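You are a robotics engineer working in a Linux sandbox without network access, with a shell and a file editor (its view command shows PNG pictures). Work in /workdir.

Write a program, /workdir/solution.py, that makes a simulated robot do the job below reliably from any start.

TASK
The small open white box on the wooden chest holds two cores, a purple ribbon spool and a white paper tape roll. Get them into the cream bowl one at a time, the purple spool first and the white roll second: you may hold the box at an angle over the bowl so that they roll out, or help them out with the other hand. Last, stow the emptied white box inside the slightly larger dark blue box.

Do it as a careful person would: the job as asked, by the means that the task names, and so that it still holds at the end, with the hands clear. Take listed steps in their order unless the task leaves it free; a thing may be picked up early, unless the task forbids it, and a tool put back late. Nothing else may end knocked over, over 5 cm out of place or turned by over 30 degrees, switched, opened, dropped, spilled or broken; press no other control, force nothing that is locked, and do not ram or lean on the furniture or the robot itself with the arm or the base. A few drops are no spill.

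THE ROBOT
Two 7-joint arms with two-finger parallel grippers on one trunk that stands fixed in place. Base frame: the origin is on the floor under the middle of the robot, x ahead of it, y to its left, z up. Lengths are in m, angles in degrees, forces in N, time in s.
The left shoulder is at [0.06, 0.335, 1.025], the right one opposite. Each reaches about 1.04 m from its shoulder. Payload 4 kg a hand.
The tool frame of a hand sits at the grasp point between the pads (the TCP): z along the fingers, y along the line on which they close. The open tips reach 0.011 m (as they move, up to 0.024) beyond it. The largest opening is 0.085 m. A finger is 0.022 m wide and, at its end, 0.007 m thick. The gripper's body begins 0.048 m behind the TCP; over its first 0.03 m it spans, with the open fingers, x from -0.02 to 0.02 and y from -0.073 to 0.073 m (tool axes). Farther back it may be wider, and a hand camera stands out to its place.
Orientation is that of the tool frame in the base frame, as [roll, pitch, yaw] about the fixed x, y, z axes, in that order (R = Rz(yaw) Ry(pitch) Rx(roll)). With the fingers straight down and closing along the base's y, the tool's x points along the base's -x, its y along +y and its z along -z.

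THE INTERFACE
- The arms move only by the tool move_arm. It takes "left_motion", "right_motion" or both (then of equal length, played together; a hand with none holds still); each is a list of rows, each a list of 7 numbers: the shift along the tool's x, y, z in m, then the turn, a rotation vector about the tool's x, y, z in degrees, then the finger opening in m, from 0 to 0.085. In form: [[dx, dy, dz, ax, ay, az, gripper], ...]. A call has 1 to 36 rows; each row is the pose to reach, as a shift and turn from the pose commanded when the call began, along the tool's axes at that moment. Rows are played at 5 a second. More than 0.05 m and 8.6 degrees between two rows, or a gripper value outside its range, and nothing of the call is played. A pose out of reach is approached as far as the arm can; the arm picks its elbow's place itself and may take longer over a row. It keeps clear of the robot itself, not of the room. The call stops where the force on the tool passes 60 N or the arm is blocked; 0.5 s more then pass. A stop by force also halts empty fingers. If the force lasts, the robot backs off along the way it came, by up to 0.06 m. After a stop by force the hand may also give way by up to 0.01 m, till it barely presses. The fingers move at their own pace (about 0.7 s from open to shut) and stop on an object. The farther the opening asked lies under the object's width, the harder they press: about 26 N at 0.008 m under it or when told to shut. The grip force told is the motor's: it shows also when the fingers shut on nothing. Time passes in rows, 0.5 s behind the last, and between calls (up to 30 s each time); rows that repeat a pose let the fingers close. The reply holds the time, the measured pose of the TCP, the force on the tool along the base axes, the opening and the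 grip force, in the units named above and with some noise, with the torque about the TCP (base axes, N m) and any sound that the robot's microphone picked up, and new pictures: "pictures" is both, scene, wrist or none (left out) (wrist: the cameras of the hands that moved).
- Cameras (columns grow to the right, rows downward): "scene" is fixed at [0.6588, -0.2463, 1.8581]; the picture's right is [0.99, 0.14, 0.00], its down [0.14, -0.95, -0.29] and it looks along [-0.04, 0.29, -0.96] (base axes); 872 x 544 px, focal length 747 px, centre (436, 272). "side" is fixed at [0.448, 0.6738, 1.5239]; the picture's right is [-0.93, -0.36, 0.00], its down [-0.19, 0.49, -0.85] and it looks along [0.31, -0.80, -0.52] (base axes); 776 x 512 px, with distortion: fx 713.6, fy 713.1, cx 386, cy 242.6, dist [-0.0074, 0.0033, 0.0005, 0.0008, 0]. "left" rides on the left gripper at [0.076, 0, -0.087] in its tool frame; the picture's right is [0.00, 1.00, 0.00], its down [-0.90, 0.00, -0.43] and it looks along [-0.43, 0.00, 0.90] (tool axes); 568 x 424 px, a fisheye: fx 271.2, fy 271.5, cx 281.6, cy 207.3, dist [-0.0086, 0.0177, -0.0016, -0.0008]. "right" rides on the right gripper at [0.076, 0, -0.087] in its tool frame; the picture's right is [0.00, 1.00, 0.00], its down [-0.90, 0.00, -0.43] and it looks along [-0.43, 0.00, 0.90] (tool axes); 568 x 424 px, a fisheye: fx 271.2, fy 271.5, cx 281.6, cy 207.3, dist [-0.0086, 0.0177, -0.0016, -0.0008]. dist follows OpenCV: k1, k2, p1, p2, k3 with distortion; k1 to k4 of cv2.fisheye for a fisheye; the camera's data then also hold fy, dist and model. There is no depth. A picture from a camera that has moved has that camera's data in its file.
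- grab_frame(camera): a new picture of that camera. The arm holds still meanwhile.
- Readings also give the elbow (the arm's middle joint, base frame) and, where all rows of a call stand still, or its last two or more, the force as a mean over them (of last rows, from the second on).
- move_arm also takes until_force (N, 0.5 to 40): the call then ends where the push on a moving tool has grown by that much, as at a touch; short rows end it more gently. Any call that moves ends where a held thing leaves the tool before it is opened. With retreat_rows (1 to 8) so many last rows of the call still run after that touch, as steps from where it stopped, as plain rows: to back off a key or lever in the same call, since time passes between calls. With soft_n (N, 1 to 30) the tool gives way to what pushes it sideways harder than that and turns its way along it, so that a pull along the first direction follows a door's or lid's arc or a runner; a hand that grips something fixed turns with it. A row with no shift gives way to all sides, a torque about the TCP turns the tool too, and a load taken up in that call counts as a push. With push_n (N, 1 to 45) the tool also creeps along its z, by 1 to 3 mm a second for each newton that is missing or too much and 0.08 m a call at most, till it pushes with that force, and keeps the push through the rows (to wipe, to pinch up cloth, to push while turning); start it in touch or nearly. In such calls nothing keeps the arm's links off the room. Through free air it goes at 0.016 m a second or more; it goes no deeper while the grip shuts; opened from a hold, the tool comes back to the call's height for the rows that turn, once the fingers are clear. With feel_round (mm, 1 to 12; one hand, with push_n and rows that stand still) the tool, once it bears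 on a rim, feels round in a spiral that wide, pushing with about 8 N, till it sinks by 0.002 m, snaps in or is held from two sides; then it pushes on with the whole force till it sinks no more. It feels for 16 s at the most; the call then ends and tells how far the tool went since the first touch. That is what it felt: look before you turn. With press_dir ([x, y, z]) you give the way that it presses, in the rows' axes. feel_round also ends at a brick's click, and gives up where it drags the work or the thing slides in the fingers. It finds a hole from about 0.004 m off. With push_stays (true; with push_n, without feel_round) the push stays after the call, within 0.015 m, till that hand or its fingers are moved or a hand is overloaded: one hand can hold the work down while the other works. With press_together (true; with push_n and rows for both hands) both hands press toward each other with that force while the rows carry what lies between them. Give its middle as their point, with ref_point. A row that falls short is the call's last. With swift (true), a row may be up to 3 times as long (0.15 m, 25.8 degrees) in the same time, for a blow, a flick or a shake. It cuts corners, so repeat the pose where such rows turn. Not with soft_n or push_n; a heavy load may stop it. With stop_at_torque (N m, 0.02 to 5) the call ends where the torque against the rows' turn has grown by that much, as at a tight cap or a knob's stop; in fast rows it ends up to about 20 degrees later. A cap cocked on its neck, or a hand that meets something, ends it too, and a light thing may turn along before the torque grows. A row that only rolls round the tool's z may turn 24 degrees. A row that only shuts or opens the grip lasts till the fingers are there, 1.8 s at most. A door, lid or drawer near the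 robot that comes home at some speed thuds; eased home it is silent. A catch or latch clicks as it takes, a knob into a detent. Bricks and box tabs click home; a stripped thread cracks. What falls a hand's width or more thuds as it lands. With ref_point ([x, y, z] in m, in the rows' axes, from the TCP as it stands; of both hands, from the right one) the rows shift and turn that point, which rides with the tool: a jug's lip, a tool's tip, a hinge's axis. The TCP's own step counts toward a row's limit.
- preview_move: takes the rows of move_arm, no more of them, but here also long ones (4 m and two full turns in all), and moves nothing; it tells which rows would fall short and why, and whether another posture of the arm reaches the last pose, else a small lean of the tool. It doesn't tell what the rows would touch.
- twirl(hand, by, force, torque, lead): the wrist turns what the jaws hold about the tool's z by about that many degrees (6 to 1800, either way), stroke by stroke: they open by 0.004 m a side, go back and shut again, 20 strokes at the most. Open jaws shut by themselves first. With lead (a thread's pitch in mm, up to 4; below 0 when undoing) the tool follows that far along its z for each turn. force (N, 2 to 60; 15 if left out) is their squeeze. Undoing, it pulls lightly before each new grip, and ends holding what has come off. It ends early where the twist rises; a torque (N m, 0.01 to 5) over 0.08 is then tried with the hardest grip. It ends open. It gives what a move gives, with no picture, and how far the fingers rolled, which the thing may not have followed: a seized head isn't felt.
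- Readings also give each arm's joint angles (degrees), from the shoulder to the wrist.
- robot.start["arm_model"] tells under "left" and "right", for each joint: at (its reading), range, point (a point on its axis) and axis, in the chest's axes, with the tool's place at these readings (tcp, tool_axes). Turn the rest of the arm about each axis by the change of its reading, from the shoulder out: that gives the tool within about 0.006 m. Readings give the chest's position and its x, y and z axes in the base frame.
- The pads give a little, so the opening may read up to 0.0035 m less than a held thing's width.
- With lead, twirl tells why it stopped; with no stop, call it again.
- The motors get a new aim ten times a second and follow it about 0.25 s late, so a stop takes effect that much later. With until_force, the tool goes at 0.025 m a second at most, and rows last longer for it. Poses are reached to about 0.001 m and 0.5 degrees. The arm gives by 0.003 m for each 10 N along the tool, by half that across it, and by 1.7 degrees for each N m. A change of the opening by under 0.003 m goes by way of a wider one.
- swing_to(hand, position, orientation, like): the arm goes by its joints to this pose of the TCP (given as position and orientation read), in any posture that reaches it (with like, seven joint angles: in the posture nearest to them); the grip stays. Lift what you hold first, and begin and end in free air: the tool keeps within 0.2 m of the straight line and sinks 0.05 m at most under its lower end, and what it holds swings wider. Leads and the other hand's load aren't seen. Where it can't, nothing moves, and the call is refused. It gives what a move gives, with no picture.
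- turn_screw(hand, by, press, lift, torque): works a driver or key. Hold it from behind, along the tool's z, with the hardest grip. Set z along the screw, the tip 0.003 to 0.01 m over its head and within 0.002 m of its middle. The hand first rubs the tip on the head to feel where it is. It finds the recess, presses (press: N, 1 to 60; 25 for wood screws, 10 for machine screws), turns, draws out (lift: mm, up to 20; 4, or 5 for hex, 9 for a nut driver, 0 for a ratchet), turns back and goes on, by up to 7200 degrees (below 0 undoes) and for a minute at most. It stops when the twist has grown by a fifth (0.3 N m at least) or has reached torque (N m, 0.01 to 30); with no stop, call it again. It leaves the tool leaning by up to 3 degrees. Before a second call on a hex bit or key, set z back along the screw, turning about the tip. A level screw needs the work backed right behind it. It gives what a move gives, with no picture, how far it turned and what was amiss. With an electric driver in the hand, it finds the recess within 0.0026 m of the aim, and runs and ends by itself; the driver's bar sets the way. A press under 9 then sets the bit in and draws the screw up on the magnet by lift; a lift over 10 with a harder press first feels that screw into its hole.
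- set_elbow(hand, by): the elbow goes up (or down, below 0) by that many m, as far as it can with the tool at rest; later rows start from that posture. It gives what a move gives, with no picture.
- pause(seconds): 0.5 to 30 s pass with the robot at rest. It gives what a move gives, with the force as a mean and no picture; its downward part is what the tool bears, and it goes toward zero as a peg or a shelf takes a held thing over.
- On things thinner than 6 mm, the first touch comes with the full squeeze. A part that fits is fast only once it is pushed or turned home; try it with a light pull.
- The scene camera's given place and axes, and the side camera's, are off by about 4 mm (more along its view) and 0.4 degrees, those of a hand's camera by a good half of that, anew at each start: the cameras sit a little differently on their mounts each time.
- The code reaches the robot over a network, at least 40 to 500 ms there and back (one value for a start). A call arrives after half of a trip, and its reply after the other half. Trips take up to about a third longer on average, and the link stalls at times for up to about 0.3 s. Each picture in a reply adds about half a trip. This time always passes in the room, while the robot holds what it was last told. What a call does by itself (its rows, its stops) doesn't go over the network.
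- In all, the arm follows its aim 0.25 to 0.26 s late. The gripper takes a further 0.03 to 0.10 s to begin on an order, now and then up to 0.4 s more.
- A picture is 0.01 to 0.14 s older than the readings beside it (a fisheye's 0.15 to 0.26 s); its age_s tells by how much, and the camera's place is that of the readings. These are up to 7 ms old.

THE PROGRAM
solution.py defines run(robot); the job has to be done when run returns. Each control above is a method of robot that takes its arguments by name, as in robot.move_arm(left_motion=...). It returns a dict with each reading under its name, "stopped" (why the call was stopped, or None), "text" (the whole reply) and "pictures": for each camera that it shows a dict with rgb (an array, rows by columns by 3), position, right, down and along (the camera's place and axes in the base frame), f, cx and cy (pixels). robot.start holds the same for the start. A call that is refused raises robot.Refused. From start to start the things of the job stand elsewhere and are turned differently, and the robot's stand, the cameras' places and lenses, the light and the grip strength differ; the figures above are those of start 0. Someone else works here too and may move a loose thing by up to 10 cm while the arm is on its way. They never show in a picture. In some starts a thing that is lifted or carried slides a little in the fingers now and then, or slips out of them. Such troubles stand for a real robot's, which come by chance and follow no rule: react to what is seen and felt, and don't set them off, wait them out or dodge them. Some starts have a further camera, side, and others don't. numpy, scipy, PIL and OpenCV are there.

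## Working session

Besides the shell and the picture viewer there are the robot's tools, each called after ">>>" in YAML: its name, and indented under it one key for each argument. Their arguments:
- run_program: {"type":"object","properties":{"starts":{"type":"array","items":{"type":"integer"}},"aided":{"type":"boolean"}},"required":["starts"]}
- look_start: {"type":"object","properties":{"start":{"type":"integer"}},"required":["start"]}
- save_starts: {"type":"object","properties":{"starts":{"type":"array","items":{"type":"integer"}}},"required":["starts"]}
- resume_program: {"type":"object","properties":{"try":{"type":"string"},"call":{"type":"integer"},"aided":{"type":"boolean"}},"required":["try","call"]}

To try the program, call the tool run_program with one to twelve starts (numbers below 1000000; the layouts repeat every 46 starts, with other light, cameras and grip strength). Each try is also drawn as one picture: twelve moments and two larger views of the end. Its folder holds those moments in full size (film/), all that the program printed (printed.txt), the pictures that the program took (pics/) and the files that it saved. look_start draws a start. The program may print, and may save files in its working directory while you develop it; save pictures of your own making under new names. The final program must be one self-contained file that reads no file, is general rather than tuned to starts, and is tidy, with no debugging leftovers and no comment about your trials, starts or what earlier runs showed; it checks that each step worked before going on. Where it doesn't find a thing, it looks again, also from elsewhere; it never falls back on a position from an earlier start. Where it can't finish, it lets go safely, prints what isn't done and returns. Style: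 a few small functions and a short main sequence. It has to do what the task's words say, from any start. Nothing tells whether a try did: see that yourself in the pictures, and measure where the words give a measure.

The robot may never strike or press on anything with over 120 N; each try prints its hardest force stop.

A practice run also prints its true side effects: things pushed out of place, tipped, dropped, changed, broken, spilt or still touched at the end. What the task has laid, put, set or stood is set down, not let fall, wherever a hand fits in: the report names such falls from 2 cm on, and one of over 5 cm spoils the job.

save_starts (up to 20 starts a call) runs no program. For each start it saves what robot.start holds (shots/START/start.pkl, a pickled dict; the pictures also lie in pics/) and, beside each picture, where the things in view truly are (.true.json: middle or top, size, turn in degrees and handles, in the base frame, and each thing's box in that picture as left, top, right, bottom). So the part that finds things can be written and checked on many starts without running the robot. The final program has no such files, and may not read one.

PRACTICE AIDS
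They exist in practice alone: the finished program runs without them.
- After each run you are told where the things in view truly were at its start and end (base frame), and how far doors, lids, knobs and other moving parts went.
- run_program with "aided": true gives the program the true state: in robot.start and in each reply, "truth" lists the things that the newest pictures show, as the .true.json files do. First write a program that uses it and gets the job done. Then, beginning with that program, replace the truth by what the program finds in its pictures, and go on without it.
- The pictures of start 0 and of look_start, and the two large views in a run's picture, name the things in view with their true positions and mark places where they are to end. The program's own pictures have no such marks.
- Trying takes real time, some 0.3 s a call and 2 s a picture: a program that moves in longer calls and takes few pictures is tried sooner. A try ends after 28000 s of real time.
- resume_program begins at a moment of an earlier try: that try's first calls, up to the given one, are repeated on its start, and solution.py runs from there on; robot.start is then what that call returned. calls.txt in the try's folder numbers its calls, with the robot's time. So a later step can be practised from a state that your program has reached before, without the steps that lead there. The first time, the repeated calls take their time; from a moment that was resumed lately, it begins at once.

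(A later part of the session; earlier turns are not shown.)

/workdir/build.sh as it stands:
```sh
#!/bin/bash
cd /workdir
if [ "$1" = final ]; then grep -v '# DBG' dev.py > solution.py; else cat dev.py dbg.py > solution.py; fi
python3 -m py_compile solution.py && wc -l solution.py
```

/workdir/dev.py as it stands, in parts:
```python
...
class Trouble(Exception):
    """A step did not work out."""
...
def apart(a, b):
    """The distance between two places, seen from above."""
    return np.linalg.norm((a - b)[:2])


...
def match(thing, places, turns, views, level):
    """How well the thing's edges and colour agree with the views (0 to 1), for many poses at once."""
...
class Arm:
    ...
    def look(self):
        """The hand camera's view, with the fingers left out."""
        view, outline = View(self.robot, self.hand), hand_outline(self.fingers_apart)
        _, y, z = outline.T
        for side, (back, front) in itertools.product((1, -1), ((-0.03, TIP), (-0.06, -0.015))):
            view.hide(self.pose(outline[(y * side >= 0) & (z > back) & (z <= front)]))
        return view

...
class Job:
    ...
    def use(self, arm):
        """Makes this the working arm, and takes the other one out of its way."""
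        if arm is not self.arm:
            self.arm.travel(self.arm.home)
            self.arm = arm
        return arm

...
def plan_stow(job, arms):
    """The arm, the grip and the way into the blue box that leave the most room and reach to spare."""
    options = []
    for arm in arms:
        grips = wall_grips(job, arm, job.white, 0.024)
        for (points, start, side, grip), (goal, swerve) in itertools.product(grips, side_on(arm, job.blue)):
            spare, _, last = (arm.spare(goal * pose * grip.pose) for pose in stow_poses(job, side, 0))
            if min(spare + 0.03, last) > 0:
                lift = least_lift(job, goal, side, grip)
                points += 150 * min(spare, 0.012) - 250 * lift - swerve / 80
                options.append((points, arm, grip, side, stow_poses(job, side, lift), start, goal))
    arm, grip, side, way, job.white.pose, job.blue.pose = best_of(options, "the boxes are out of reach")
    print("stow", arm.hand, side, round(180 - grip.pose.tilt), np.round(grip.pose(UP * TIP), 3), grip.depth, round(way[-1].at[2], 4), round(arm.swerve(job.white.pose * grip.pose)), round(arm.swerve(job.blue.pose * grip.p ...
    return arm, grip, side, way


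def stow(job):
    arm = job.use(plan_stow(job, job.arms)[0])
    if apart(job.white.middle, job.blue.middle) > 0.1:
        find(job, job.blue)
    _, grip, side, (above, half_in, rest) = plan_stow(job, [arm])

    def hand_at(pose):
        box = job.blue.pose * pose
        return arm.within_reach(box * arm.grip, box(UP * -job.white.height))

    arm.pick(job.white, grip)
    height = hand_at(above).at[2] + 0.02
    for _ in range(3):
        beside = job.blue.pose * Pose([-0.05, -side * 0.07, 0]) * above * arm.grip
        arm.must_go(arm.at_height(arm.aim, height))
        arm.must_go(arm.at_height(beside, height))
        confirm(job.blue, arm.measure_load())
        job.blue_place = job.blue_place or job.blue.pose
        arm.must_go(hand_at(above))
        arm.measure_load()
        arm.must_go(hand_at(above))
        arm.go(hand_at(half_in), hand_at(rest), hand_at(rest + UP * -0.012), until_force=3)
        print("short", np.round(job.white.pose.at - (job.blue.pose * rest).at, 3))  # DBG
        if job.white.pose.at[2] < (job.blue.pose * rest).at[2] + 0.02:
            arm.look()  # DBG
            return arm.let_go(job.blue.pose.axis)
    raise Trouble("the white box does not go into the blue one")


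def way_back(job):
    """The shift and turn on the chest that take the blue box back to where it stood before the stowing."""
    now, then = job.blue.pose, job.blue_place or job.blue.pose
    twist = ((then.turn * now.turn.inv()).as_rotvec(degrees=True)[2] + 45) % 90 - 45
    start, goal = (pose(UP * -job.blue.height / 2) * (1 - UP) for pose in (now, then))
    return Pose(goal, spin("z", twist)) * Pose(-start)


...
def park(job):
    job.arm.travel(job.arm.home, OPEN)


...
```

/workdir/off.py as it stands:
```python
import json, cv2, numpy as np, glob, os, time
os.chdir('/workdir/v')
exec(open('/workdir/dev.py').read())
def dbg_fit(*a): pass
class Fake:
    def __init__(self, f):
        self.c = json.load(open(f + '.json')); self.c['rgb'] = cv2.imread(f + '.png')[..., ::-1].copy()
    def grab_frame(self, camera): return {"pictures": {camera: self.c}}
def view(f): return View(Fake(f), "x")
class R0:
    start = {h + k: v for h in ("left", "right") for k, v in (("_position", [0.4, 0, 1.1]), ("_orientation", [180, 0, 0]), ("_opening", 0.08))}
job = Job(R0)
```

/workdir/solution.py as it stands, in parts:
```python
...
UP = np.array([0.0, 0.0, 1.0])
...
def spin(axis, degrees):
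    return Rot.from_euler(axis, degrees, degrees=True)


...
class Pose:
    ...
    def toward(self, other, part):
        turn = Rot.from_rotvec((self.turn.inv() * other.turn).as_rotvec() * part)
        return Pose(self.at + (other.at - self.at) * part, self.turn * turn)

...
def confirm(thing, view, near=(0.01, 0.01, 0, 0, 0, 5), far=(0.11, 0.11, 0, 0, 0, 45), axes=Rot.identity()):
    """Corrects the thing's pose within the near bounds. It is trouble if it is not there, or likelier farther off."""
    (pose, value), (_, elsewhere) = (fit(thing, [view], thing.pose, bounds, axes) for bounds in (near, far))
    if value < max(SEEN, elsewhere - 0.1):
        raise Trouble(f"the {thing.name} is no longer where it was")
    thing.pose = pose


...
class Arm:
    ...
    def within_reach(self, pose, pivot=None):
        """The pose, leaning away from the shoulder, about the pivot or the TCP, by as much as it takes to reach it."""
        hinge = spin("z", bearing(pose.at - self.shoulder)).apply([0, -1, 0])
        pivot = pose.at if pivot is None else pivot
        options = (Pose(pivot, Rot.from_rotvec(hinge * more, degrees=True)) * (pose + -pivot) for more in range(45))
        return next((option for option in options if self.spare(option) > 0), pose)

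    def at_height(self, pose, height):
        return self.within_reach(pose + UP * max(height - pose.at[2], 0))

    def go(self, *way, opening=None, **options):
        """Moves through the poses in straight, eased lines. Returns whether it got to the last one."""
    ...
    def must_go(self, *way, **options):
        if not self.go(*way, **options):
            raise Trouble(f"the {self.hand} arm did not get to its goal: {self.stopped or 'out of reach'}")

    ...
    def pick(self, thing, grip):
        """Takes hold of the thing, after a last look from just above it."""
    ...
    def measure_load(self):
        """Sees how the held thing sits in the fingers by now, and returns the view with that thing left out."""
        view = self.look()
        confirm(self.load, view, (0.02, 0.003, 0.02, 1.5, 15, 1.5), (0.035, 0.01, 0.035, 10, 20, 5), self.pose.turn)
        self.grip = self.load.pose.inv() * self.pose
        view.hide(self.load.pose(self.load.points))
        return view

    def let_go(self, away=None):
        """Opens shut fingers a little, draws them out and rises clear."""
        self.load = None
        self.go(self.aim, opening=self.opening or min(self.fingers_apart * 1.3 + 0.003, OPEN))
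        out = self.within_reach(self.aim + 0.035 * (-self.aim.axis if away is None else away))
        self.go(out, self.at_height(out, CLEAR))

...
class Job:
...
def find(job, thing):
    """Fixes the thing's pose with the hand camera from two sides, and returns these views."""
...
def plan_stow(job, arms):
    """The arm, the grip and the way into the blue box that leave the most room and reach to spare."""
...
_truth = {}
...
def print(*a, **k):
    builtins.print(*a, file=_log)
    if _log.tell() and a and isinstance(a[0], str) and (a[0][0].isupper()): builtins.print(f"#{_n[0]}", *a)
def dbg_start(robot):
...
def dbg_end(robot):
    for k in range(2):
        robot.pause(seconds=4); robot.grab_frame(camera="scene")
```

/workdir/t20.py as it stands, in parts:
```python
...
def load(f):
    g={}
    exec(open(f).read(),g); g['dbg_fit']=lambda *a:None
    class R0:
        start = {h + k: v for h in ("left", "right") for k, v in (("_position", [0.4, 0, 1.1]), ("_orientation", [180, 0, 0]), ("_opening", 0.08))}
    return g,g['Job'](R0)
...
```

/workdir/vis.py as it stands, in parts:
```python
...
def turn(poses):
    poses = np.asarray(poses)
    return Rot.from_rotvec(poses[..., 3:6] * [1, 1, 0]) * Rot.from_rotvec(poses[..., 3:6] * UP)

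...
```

View /workdir/runs/029_start132/film.png

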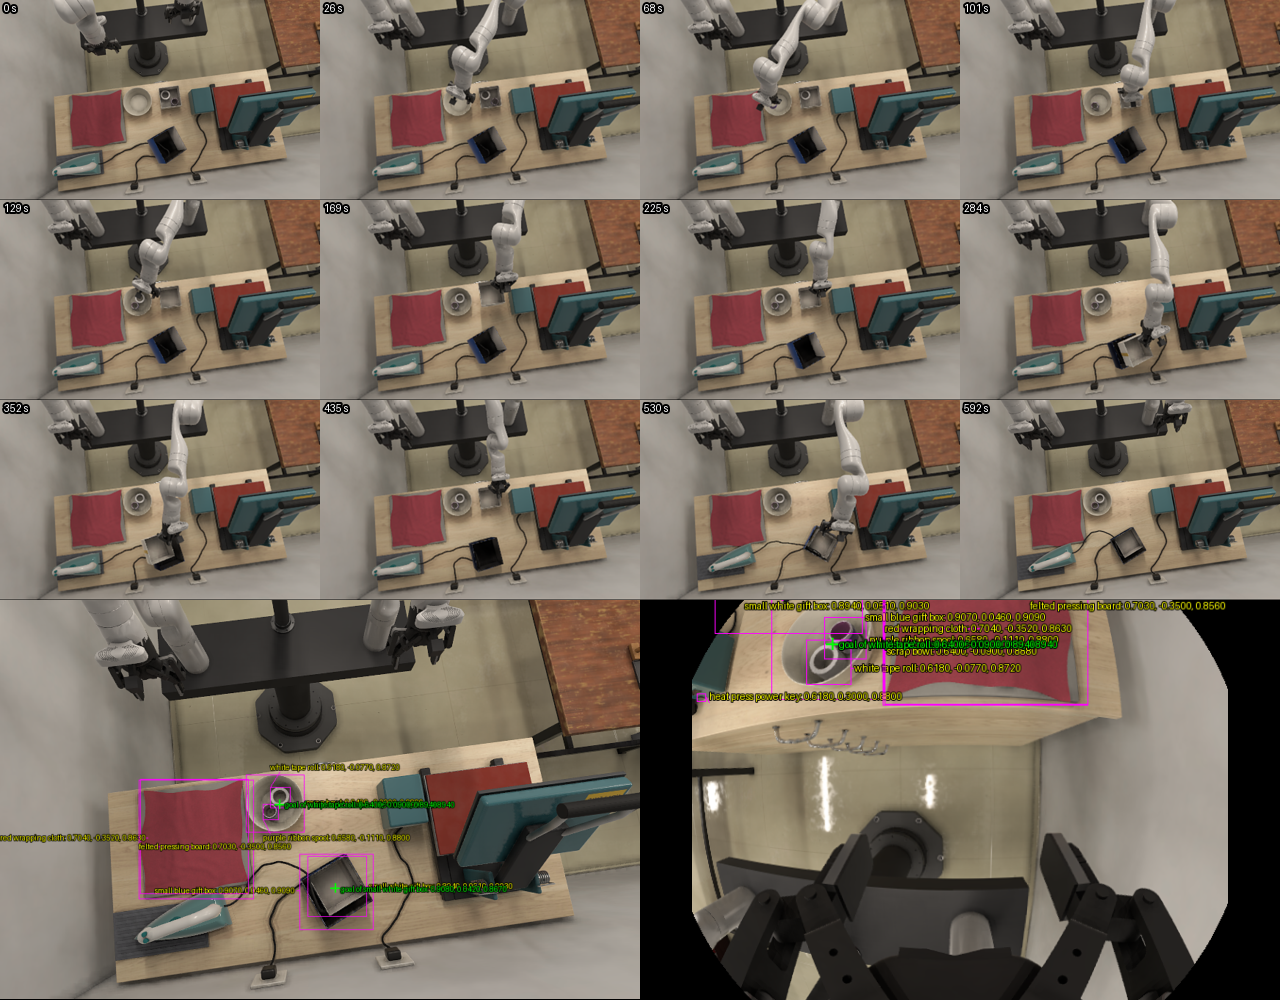

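```bash
cd /workdir && cat > exp.py <<'E'

def setup(robot):
    dbg_start(robot); job = Job(robot)
    job.white.pose = Pose([0.64,0.1,0.937]); job.bowl.pose = Pose([0.64,-0.09,0.926]); job.blue.pose = Pose([0.9,0.05,0.97], spin('z',21))
    job.spool.pose = job.roll.pose = Pose([0.64,-0.09,0.9])
    find(job, job.white); find(job, job.blue)
    return job
def run(robot):
    job = setup(robot); arm = job.arm
    _, grip, side, (above, half_in, rest) = plan_stow(job, [arm])
    def hand_at(pose):
        box = job.blue.pose * pose
        return arm.within_reach(box * arm.grip, box(UP * -job.white.height))
    arm.pick(job.white, grip)
    height = hand_at(above).at[2] + 0.02
    beside = job.blue.pose * Pose([-0.05, -side * 0.07, 0]) * above * arm.grip
    arm.must_go(arm.at_height(arm.aim, height)); arm.must_go(arm.at_height(beside, height))
    confirm(job.blue, arm.measure_load()); arm.must_go(hand_at(above)); arm.measure_load(); arm.must_go(hand_at(above))
    way = [above.toward(half_in, p) for p in np.linspace(0,1,9)[2:]] + [half_in.toward(rest, p) for p in np.linspace(0,1,7)[1:]]
    for p in way:
        arm.go(hand_at(p), until_force=12)
        r = robot.pause(seconds=1.0); robot.grab_frame(camera="side"); robot.grab_frame(camera="left")
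        b = _truth["small blue gift box"]; w = _truth["small white gift box"]
        print("step foot", round(1000*(p.at[2]-0.087)), r["left_force"], r["left_wrist_torque"], "blue", b["centre"], b["yaw"], b["tilt"], "white", w["centre"], w["tilt"])
    arm.let_go(job.blue.pose.axis)
    dbg_end(robot); robot.grab_frame(camera="side")
E
./build.sh; cat exp.py >> solution.py; grep -n "^mv#5[0-4]\|fit#5[0-4]" runs/029_start132/log.txt | cut -c1-120
```

```text
853 solution.py
77:mv#50 t140.4 l [0.631 0.132 1.03 ] e[-1  1 -1] 0.3 F[-1.2, -0.5, 0.3] o0.0851 g0.0 j4:76 
78:mv#52 t142.5 l [0.611 0.079 1.032] e[0 0 1] 0.3 F[-0.6, -0.1, 0.1] o0.0851 g0.0 j4:76 
79:  fit#53 find/recognise white box v0.61 [0.643 0.097 0.894] tilt 0.0 yaw -0 err [ 3 -3 -1] tilt* 0 yawerr -0.2
80:  fit#53 find/recognise white box v0.67 [0.643 0.097 0.89 ] tilt 0.7 yaw -0 err [ 3 -3 -4] tilt* 0 yawerr -0.2
82:mv#54 t150.8 l [0.847 0.098 1.081] e[1 1 1] 0.1 F[0.4, -0.1, -0.7] o0.0851 g0.1 j4:31 
```

>>> resume_program:
  try: "029_start132"
  call: 53
  aided: true

```text
start 132: the program ran to its end; ended at 251 s after 77 calls; force stops 0; side effects: blue box was pushed out of place; picture: runs/030_start132/film.png
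truly, at the start (base frame, m): purple ribbon spool middle [0.667, 0.127, 0.88], turned 180.0 degrees; scrap bowl middle [0.64, -0.09, 0.888], turned 180.0 degrees; white tape roll middle [0.618, 0.078, 0.872], turned 180.0 degrees; small white gift box middle [0.64, 0.1, 0.894], turned 180.0 degrees; small blue gift box middle [0.905, 0.041, 0.927], turned 111.0 degrees; red wrapping cloth middle [0.705, -0.352, 0.863], its own corners [[0.544, -0.185, 0.862], [0.54, -0.49, 0.866], [0.846, -0.507, 0.864], [0.852, -0.202, 0.863]], 100% lying open; felted pressing board middle [0.703, -0.35, 0.856], turned -90.0 degrees; heat press power key middle [0.618, 0.3, 0.88], slid to -0.0 (shut 0.0, open 0.002)
truly, at the end (base frame, m): purple ribbon spool middle [0.658, -0.111, 0.88], turned 134.0 degrees; scrap bowl middle [0.64, -0.09, 0.888], turned -180.0 degrees; white tape roll middle [0.618, -0.077, 0.872], turned 124.0 degrees; small white gift box middle [0.909, 0.041, 0.91], turned -159.0 degrees; small blue gift box middle [0.917, 0.035, 0.917], turned 110.0 degrees; heat press cord middle [0.949, 0.231, 0.866]; heat press plug middle [1.088, 0.17, 0.98], turned -90.0 degrees; iron cord middle [0.964, -0.12, 0.883]; top paper chest drawer middle [0.735, 0.07, 0.731], slid to 0.0 (shut 0.0, open 0.453); heat press power key middle [0.618, 0.3, 0.88], slid to -0.0 (shut 0.0, open 0.002); iron plug middle [1.088, -0.15, 0.98], turned -90.0 degrees; heat press middle [0.788, 0.43, 0.945], turned -90.0 degrees; heat press lid middle [0.813, 0.49, 1.16], turned to 54.9 degrees (shut 0.0, open 55.0); red wrapping cloth middle [0.705, -0.352, 0.863], its own corners [[0.544, -0.185, 0.862], [0.54, -0.49, 0.866], [0.846, -0.507, 0.864], [0.852, -0.202, 0.863]], 100%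 lying open; felted pressing board middle [0.703, -0.35, 0.856], turned -90.0 degrees
truly, parts that move: heat press power key slides from 0 (shut) to 2 (open) mm: -0 at the start, -0 to -0 on the way, -0 at the end; top paper chest drawer slides from 0 (shut) to 453 (open) mm: 0 at the start, 0 to 0 on the way, 0 at the end; heat press lid turns from 0 (shut) to 55 (open) degrees: 54.9 at the start, 54.9 to 54.9 on the way, 54.9 at the end; second paper chest drawer slides from 0 (shut) to 453 (open) mm: 0 at the start, 0 to 0 on the way, 0 at the end
```

```bash
cd /workdir && grep -h "^step\|^stow" runs/030_start132/log.txt | cut -c1-170; tail -8 runs/030_start132/log.txt | cut -c1-150; ls runs/030_start132/pics/*side.png | tr '\n' ' '; python3 - <<'E'
import glob,cv2,numpy as np
F=sorted(glob.glob('/workdir/runs/030_start132/pics/*side.png'))[-14:]
print(cv2.imread(F[0]).shape)
cv2.imwrite('/workdir/v/m.png',np.vstack([np.hstack([cv2.resize(cv2.imread(F[i]),None,fx=.65,fy=.65) for i in r]) for r in ((0,3,6),(9,12,13))]))
E
```

```text
stow left 1 28 [-0.005  0.057 -0.027] 0.032 -0.0051 17 37
step foot 4 [0.6, -0.9, 0.6] [0.06, -0.01, -0.02] blue [0.905, 0.041, 0.927] 111.0 23 white [0.89, 0.079, 1.021] 22
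step foot -4 [-0.3, 0.8, -0.5] [0.0, 0.03, 0.01] blue [0.905, 0.038, 0.925] 110.0 20 white [0.892, 0.075, 1.015] 22
step foot -12 [0.4, 0.4, 0.4] [-0.02, -0.04, -0.02] blue [0.908, 0.034, 0.922] 110.0 17 white [0.893, 0.071, 1.008] 22
step foot -21 [0.2, -0.8, 1.8] [-0.13, -0.17, 0.02] blue [0.909, 0.032, 0.921] 110.0 16 white [0.895, 0.066, 1.002] 22
step foot -29 [-0.3, 0.1, 1.5] [-0.18, -0.17, 0.02] blue [0.91, 0.032, 0.92] 111.0 15 white [0.897, 0.062, 0.995] 22
step foot -37 [0.3, 0.2, 2.5] [-0.19, -0.16, 0.05] blue [0.91, 0.031, 0.919] 111.0 14 white [0.898, 0.058, 0.988] 23
step foot -45 [-0.5, 0.1, 0.8] [-0.13, -0.12, 0.03] blue [0.911, 0.031, 0.919] 111.0 14 white [0.9, 0.055, 0.98] 22
step foot -53 [0.6, -1.5, 4.8] [-0.35, -0.31, -0.08] blue [0.912, 0.029, 0.916] 110.0 11 white [0.901, 0.05, 0.978] 21
step foot -61 [0.2, 0.2, 3.1] [0.04, -0.01, -0.03] blue [0.913, 0.036, 0.919] 111.0 14 white [0.9, 0.052, 0.965] 18
step foot -69 [-2.9, 2.5, 10.1] [0.1, 0.07, -0.02] blue [0.914, 0.036, 0.919] 111.0 15 white [0.901, 0.053, 0.961] 16
step foot -76 [-4.5, 2.7, 16.4] [0.09, 0.07, 0.0] blue [0.915, 0.034, 0.917] 111.0 13 white [0.904, 0.049, 0.96] 15
step foot -84 [-1.9, 0.8, 3.1] [0.07, 0.11, 0.01] blue [0.917, 0.032, 0.916] 110.0 12 white [0.906, 0.047, 0.961] 14
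step foot -92 [-1.1, 0.1, 2.6] [0.05, 0.02, -0.02] blue [0.918, 0.033, 0.918] 111.0 13 white [0.905, 0.048, 0.96] 13
step foot -76 [-4.5, 2.7, 16.4] [0.09, 0.07, 0.0] blue [0.915, 0.034, 0.917] 111.0 13 white [0.904, 0.049, 0.96] 15
mv#63 t228.6 l [0.872 0.102 0.98 ] e[ 1  2 17] 0.9 F[-1.9, 0.6, 4.2] o0.0027 g39.4 j4:22 12 stopped in row 3 (left hand): the force on the tool change
step foot -84 [-1.9, 0.8, 3.1] [0.07, 0.11, 0.01] blue [0.917, 0.032, 0.916] 110.0 12 white [0.906, 0.047, 0.961] 14
mv#67 t233.0 l [0.873 0.102 0.98 ] e[ 2  5 24] 1.1 F[-1.4, 0.0, 4.3] o0.0027 g39.6 j4:22 12 stopped in row 2 (left hand): the force on the tool change
step foot -92 [-1.1, 0.1, 2.6] [0.05, 0.02, -0.02] blue [0.918, 0.033, 0.918] 111.0 13 white [0.905, 0.048, 0.96] 13
    truth#71 small white gift box [0.91, 0.039, 0.909] -159.0 11
mv#71 t238.0 l [0.872 0.105 0.979] e[-1  3 -1] 0.7 F[0.7, 0.6, -1.3] o0.0059 g0.4 j4:21 
mv#72 t240.0 l [0.868 0.115 1.013] e[ 0 -1 -2] 0.6 F[-0.5, 0.0, 0.1] o0.0059 g0.1 j4:22 
runs/030_start132/pics/096_side.png runs/030_start132/pics/100_side.png runs/030_start132/pics/105_side.png runs/030_start132/pics/109_side.png runs/030_start132/pics/113_side.png runs/030_start132/pics/118_side.png runs/030_start132/pics/122_side.png runs/030_start132/pics/127_side.png runs/030_start132/pics/131_side.png runs/030_start132/pics/135_side.png runs/030_start132/pics/140_side.png runs/030_start132/pics/144_side.png runs/030_start132/pics/148_side.png runs/030_start132/pics/157_side.png (512, 776, 3)
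```

View /workdir/v/m.png

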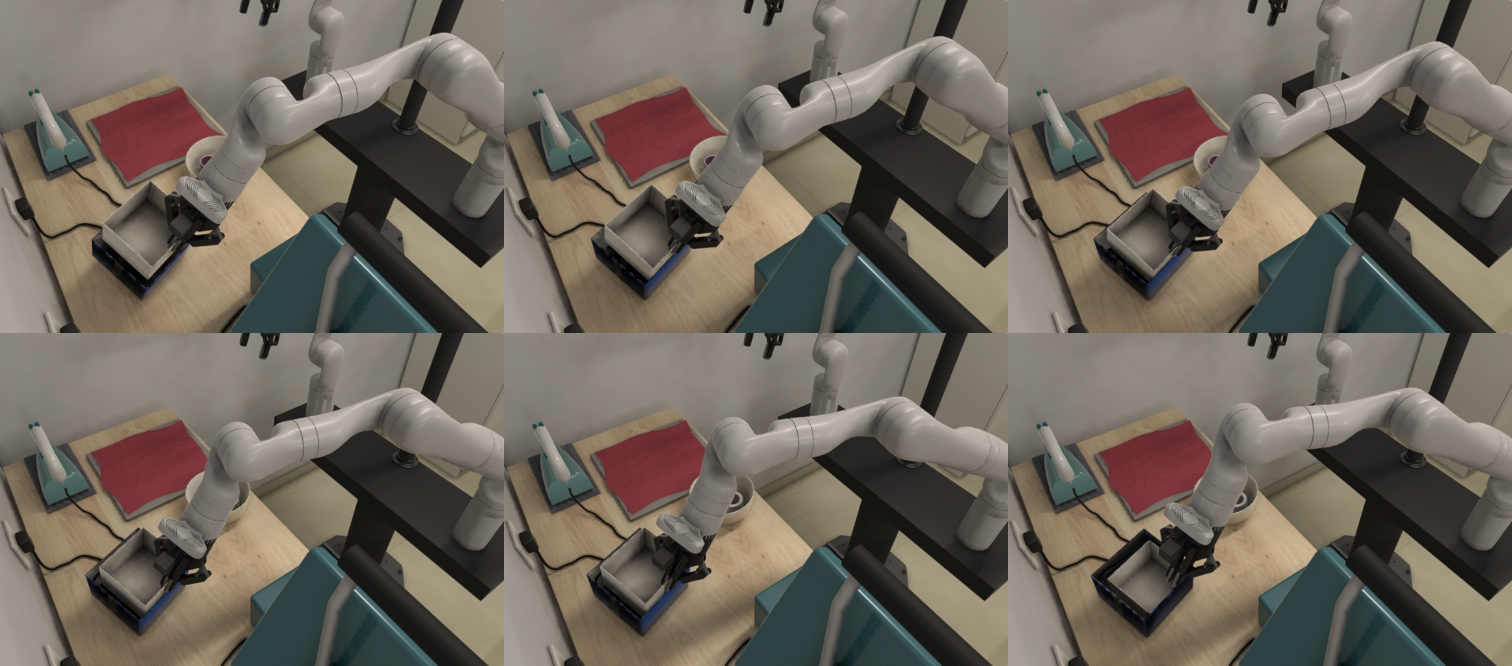

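View /workdir/runs/030_start132/film.png

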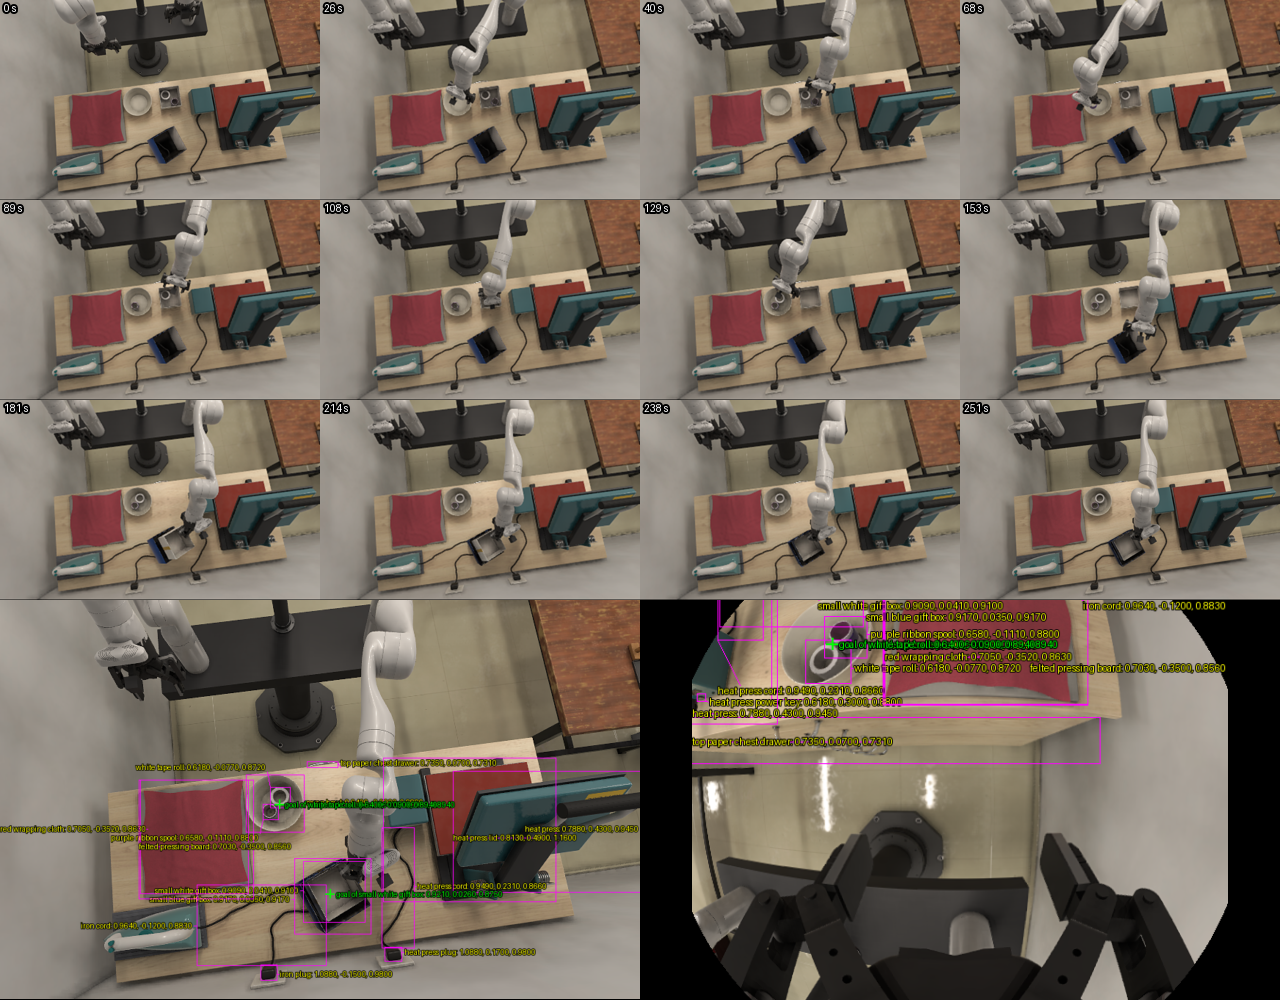

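```bash
cd /workdir && python3 - <<'E'
import glob,re,json
rows=[]
for f in sorted(glob.glob('/workdir/runs/0[123]*/log.txt')):
    b=[m for l in open(f) for m in [re.match(r'\s+truth#(\d+) small blue gift box (\[.*\]) (\S+) (\S+)',l)] if m]
    if len(b)>1:
        import numpy as np
        d=np.array(eval(b[-1][2]))-eval(b[0][2])
        rows.append((round(float(b[0][4])-float(b[-1][4])),round(1000*np.linalg.norm(d)),f.split('/')[-2]))
print(sorted(rows)[-10:]); print(sorted(rows)[:5]); print(sorted(rows,key=lambda r:r[1])[-12:])
E
f=$(ls shots/0/*/*scene*.true.json shots/0/*scene*.true.json 2>/dev/null | head -1); python3 -c "
import json,sys
d=json.load(open('$f')); d=d if isinstance(d,list) else d.get('things',d)
print([t for t in d if 'blue' in t['name']]); print([t['name'] for t in d])"
```

```text
[(4, 6, '029_start83'), (4, 7, '015_start23'), (4, 8, '018_start31'), (4, 9, '013_start8'), (4, 13, '029_start91'), (5, 5, '027_start118'), (6, 25, '029_start178'), (7, 13, '029_start86'), (9, 12, '030_start132'), (20, 19, '029_start132')]
[(-5, 7, '015_start19'), (-4, 6, '027_start120'), (-4, 7, '026_start105'), (-4, 24, '018_start57'), (-3, 5, '018_start28')]
[(0, 15, '014_start11'), (0, 15, '017_start11'), (20, 19, '029_start132'), (-3, 23, '027_start121'), (-4, 24, '018_start57'), (-3, 25, '015_start27'), (6, 25, '029_start178'), (3, 36, '019_start47'), (-1, 40, '013_start11'), (3, 51, '019_start48'), (0, 57, '024_start96'), (-2, 63, '025_start96')]
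[{'name': 'small blue gift box', 'centre': [0.839, -0.076, 0.911], 'size': [0.144, 0.144, 0.107], 'yaw': 49.0, 'tilt': 5, 'foot_top_z': [0.85, 0.972], 'box': [514, 286, 687, 455]}]
['purple ribbon spool', 'scrap bowl', 'white tape roll', 'small white gift box', 'small blue gift box', 'heat press power key']
```

```bash
cd /workdir && python3 - <<'E'
s=open('dev.py').read()
a="""                points += 150 * min(spare, 0.012) - 250 * lift - swerve / 80
"""
assert s.count(a)==1
s=s.replace(a,"""                uphill = goal.turn.apply([0, side, 0])[2]
                points += 150 * min(spare, 0.012) - 250 * lift - swerve / 80 + 12 * uphill
""")
open('dev.py','w').write(s)
s=open('exp.py').read()
s=s.replace("arm.go(hand_at(p), until_force=12)","arm.go(hand_at(p), until_force=6)").replace("    dbg_end(robot); robot","    park(job); dbg_end(robot); robot").replace('robot.grab_frame(camera="left")','None')
s=s.replace("job = setup(robot); arm = job.arm","job = setup(robot); arm = job.use(plan_stow(job, job.arms)[0])").replace('r["left_force"], r["left_wrist_torque"]','r[arm.hand+"_force"], r[arm.hand+"_wrist_torque"]')
open('exp.py','w').write(s)
E
cat > t22.py <<'E'
exec(open('/workdir/off.py').read())
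job.white.pose=Pose([0.64,0.1,0.937]); job.bowl.pose=Pose([0.64,-0.09,0.926])
ax=np.array([-0.14,0.36,0.92]); ax/=np.linalg.norm(ax)
r=np.cross(UP,ax); R=Rot.from_rotvec(r/np.linalg.norm(r)*np.arccos(ax[2]))*spin('z',21)
for arms in (job.arms,job.arms[:1],job.arms[1:]):
    job.blue.pose=Pose([0.897,0.06,0.976],R); plan_stow(job,arms)
E
python3 t22.py; ./build.sh; cat exp.py >> solution.py
```

```text
stow left -1 49 [ 0.01  -0.057 -0.024] 0.032 -0.0051 27 42
stow left -1 49 [ 0.01  -0.057 -0.024] 0.032 -0.0051 27 42
stow right -1 55 [ 0.02  -0.057 -0.023] 0.032 -0.0031 -33 -1
854 solution.py
```

>>> resume_program:
  try: "029_start132"
  call: 53
  aided: true

```text
start 132: the program ran to its end; ended at 252 s after 65 calls; force stops 0; side effects: none; picture: runs/031_start132/film.png
truly, at the start (base frame, m): purple ribbon spool middle [0.667, 0.127, 0.88], turned 180.0 degrees; scrap bowl middle [0.64, -0.09, 0.888], turned 180.0 degrees; white tape roll middle [0.618, 0.078, 0.872], turned 180.0 degrees; small white gift box middle [0.64, 0.1, 0.894], turned 180.0 degrees; small blue gift box middle [0.905, 0.041, 0.927], turned 111.0 degrees; red wrapping cloth middle [0.705, -0.352, 0.863], its own corners [[0.544, -0.185, 0.862], [0.54, -0.49, 0.866], [0.846, -0.507, 0.864], [0.852, -0.202, 0.863]], 100% lying open; felted pressing board middle [0.703, -0.35, 0.856], turned -90.0 degrees; heat press power key middle [0.618, 0.3, 0.88], slid to -0.0 (shut 0.0, open 0.002)
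truly, at the end (base frame, m): purple ribbon spool middle [0.658, -0.111, 0.88], turned 134.0 degrees; scrap bowl middle [0.64, -0.09, 0.888], turned -180.0 degrees; white tape roll middle [0.618, -0.077, 0.872], turned 124.0 degrees; small white gift box middle [0.904, 0.054, 0.952], turned -158.0 degrees; small blue gift box middle [0.915, 0.034, 0.933], turned 107.0 degrees; heat press power key middle [0.618, 0.3, 0.88], slid to -0.0 (shut 0.0, open 0.002); red wrapping cloth middle [0.705, -0.352, 0.863], its own corners [[0.544, -0.185, 0.862], [0.54, -0.49, 0.866], [0.846, -0.507, 0.864], [0.852, -0.202, 0.863]], 100% lying open; felted pressing board middle [0.703, -0.35, 0.856], turned -90.0 degrees
truly, parts that move: heat press power key slides from 0 (shut) to 2 (open) mm: -0 at the start, -0 to -0 on the way, -0 at the end; top paper chest drawer slides from 0 (shut) to 453 (open) mm: 0 at the start, 0 to 0 on the way, 0 at the end; heat press lid turns from 0 (shut) to 55 (open) degrees: 54.9 at the start, 54.9 to 54.9 on the way, 54.9 at the end; second paper chest drawer slides from 0 (shut) to 453 (open) mm: 0 at the start, 0 to 0 on the way, 0 at the end
```

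```bash
cd /workdir && grep -h "^step\|^stow" runs/031_start132/log.txt | cut -c1-170; tail -9 runs/031_start132/log.txt | cut -c1-150;  python3 - <<'E'
import glob,cv2,numpy as np
F=sorted(glob.glob('/workdir/runs/031_start132/pics/*side.png'))[-14:]
cv2.imwrite('/workdir/v/m.png',np.vstack([np.hstack([cv2.resize(cv2.imread(F[i])[230:500,40:400],None,fx=1.3,fy=1.3) for i in r]) for r in ((0,4,7),(10,12,13))]))
E
```

```text
stow left -1 49 [ 0.01  -0.057 -0.024] 0.032 -0.0051 27 42
stow left -1 49 [ 0.01  -0.057 -0.024] 0.032 -0.0051 27 42
step foot 4 [0.6, -0.8, 0.7] [0.02, -0.04, -0.02] blue [0.905, 0.04, 0.927] 111.0 22 white [0.893, 0.075, 1.02] 22
step foot -4 [0.5, 0.9, -0.3] [0.01, -0.03, -0.02] blue [0.905, 0.037, 0.924] 109.0 19 white [0.894, 0.073, 1.012] 22
step foot -12 [0.3, -0.7, 2.1] [0.09, -0.12, -0.06] blue [0.905, 0.036, 0.923] 109.0 18 white [0.894, 0.071, 1.004] 22
step foot -21 [0.6, 0.5, 0.8] [0.04, -0.09, 0.02] blue [0.907, 0.036, 0.924] 111.0 19 white [0.895, 0.07, 0.995] 22
step foot -29 [-0.6, 0.0, 1.0] [0.07, -0.04, 0.04] blue [0.907, 0.036, 0.924] 111.0 20 white [0.896, 0.068, 0.987] 22
step foot -37 [0.3, 0.3, 1.1] [-0.01, -0.05, 0.11] blue [0.908, 0.037, 0.926] 112.0 22 white [0.896, 0.067, 0.98] 22
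step foot -45 [1.0, 0.2, 1.7] [0.03, -0.05, 0.07] blue [0.907, 0.037, 0.927] 112.0 23 white [0.897, 0.064, 0.971] 22
step foot -53 [-0.7, 0.4, -0.4] [0.01, 0.05, 0.06] blue [0.909, 0.037, 0.928] 111.0 23 white [0.899, 0.061, 0.964] 23
step foot -61 [0.1, 0.5, -0.6] [0.06, 0.01, 0.09] blue [0.909, 0.037, 0.928] 112.0 24 white [0.9, 0.058, 0.957] 25
step foot -69 [0.2, 0.4, 0.9] [0.06, 0.05, 0.1] blue [0.911, 0.037, 0.928] 112.0 24 white [0.901, 0.054, 0.951] 26
step foot -76 [-0.8, 0.5, 1.0] [0.1, 0.08, 0.05] blue [0.911, 0.038, 0.929] 112.0 25 white [0.903, 0.051, 0.943] 28
step foot -84 [-0.4, 0.0, 2.5] [0.17, 0.05, 0.02] blue [0.912, 0.038, 0.93] 111.0 26 white [0.904, 0.048, 0.937] 30
step foot -92 [0.2, 0.3, 4.4] [0.23, 0.13, 0.02] blue [0.912, 0.037, 0.929] 111.0 26 white [0.906, 0.044, 0.934] 31
mv#55 t229.1 l [0.917 0.014 0.992] e[0 0 4] 0.1 F[1.0, 0.1, 4.4] o0.0028 g38.9 j4:43 6
step foot -92 [0.2, 0.3, 4.4] [0.23, 0.13, 0.02] blue [0.912, 0.037, 0.929] 111.0 26 white [0.906, 0.044, 0.934] 31
    truth#58 small white gift box [0.902, 0.051, 0.948] -155.0 29
mv#58 t233.8 l [0.917 0.014 0.992] e[ 0 -1  3] 0.3 F[0.1, 0.3, 0.5] o0.006 g0.8 j4:42 
    truth#59 small white gift box [0.901, 0.056, 0.957] -154.0 34
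mv#59 t235.8 l [0.913 0.026 1.019] e[ 1  0 -3] 0.5 F[-0.8, 0.7, 0.0] o0.006 g0.1 j4:45 
    truth#60 small white gift box [0.904, 0.054, 0.952] -158.0 35
    truth#60 small blue gift box [0.915, 0.034, 0.933] 107.0 32
mv#60 t241.2 l [0.38  0.302 1.147] e[ 0  1 -3] 0.2 F[1.0, -0.8, -0.3] o0.0853 g0.1 j4:103 
```

View /workdir/v/m.png

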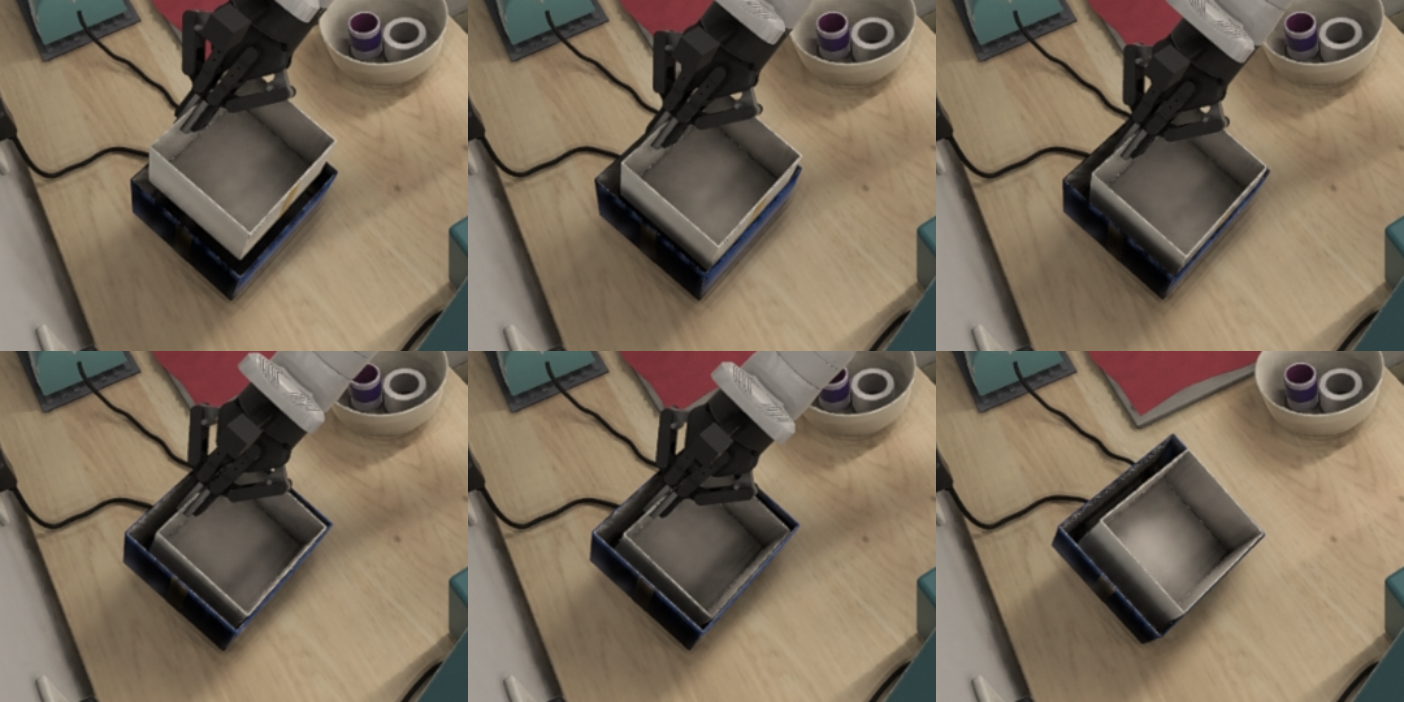

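```bash
cd /workdir && python3 - <<'E'
s=open('dev.py').read()
def rep(a,b):
    global s
    assert s.count(a)==1,a
    s=s.replace(a,b)
rep("""                uphill = goal.turn.apply([0, side, 0])[2]
                points += 150 * min(spare, 0.012) - 250 * lift - swerve / 80 + 12 * uphill
""","""                points += 150 * min(spare, 0.012) - 250 * lift - swerve / 80
""")
a=s.index("def stow(job):"); b=s.index("def way_back")
s=s[:a]+'''def hand_for(job, pose):
    """The hand's pose that holds the white box at this pose in the blue box's frame."""
    box = job.blue.pose * pose
    return job.arm.within_reach(box * job.arm.grip, box(UP * -job.white.height))


def line_up(job, side, above):
    """Looks past the held box at the blue one, then holds it over that one's mouth."""
    arm, height = job.arm, hand_for(job, above).at[2] + 0.02
    arm.must_go(arm.at_height(arm.aim, height))
    arm.must_go(arm.at_height(job.blue.pose * (above + [-0.05, -side * 0.07, 0]) * arm.grip, height))
    confirm(job.blue, arm.measure_load())
    job.blue_place = job.blue_place or job.blue.pose
    arm.must_go(hand_for(job, above))
    arm.measure_load()
    arm.must_go(hand_for(job, above))


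def lower_in(job, side, half_in, rest):
    """Whether the held box went down to its rest. A blue box that rocks away from it on the way is followed."""
    for follow, force in ((0, 3), (0.008, 5), (0.016, 6)):
        way = (pose + [0, -side * follow, 0] for pose in (half_in, rest, rest + UP * -0.012))
        job.arm.go(*(hand_for(job, pose) for pose in way), until_force=force)
        short = job.white.pose.at[2] - (job.blue.pose * rest).at[2]
        print("short", follow, np.round(job.white.pose.at - (job.blue.pose * rest).at, 3))  # DBG
        if short < 0.02 or short > 0.8 * job.white.height:
            break
    return short < 0.02


def stow(job):
    arm = job.use(plan_stow(job, job.arms)[0])
    if apart(job.white.middle, job.blue.middle) > 0.1:
        find(job, job.blue)
    _, grip, side, (above, half_in, rest) = plan_stow(job, [arm])
    arm.pick(job.white, grip)
    for _ in range(3):
        line_up(job, side, above)
        if lower_in(job, side, half_in, rest):
            arm.look()  # DBG
            return arm.let_go(job.blue.pose.axis)
    raise Trouble("the white box does not go into the blue one")


'''+s[b:]
open('dev.py','w').write(s)
E
./build.sh
```

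```text
868 solution.py
```

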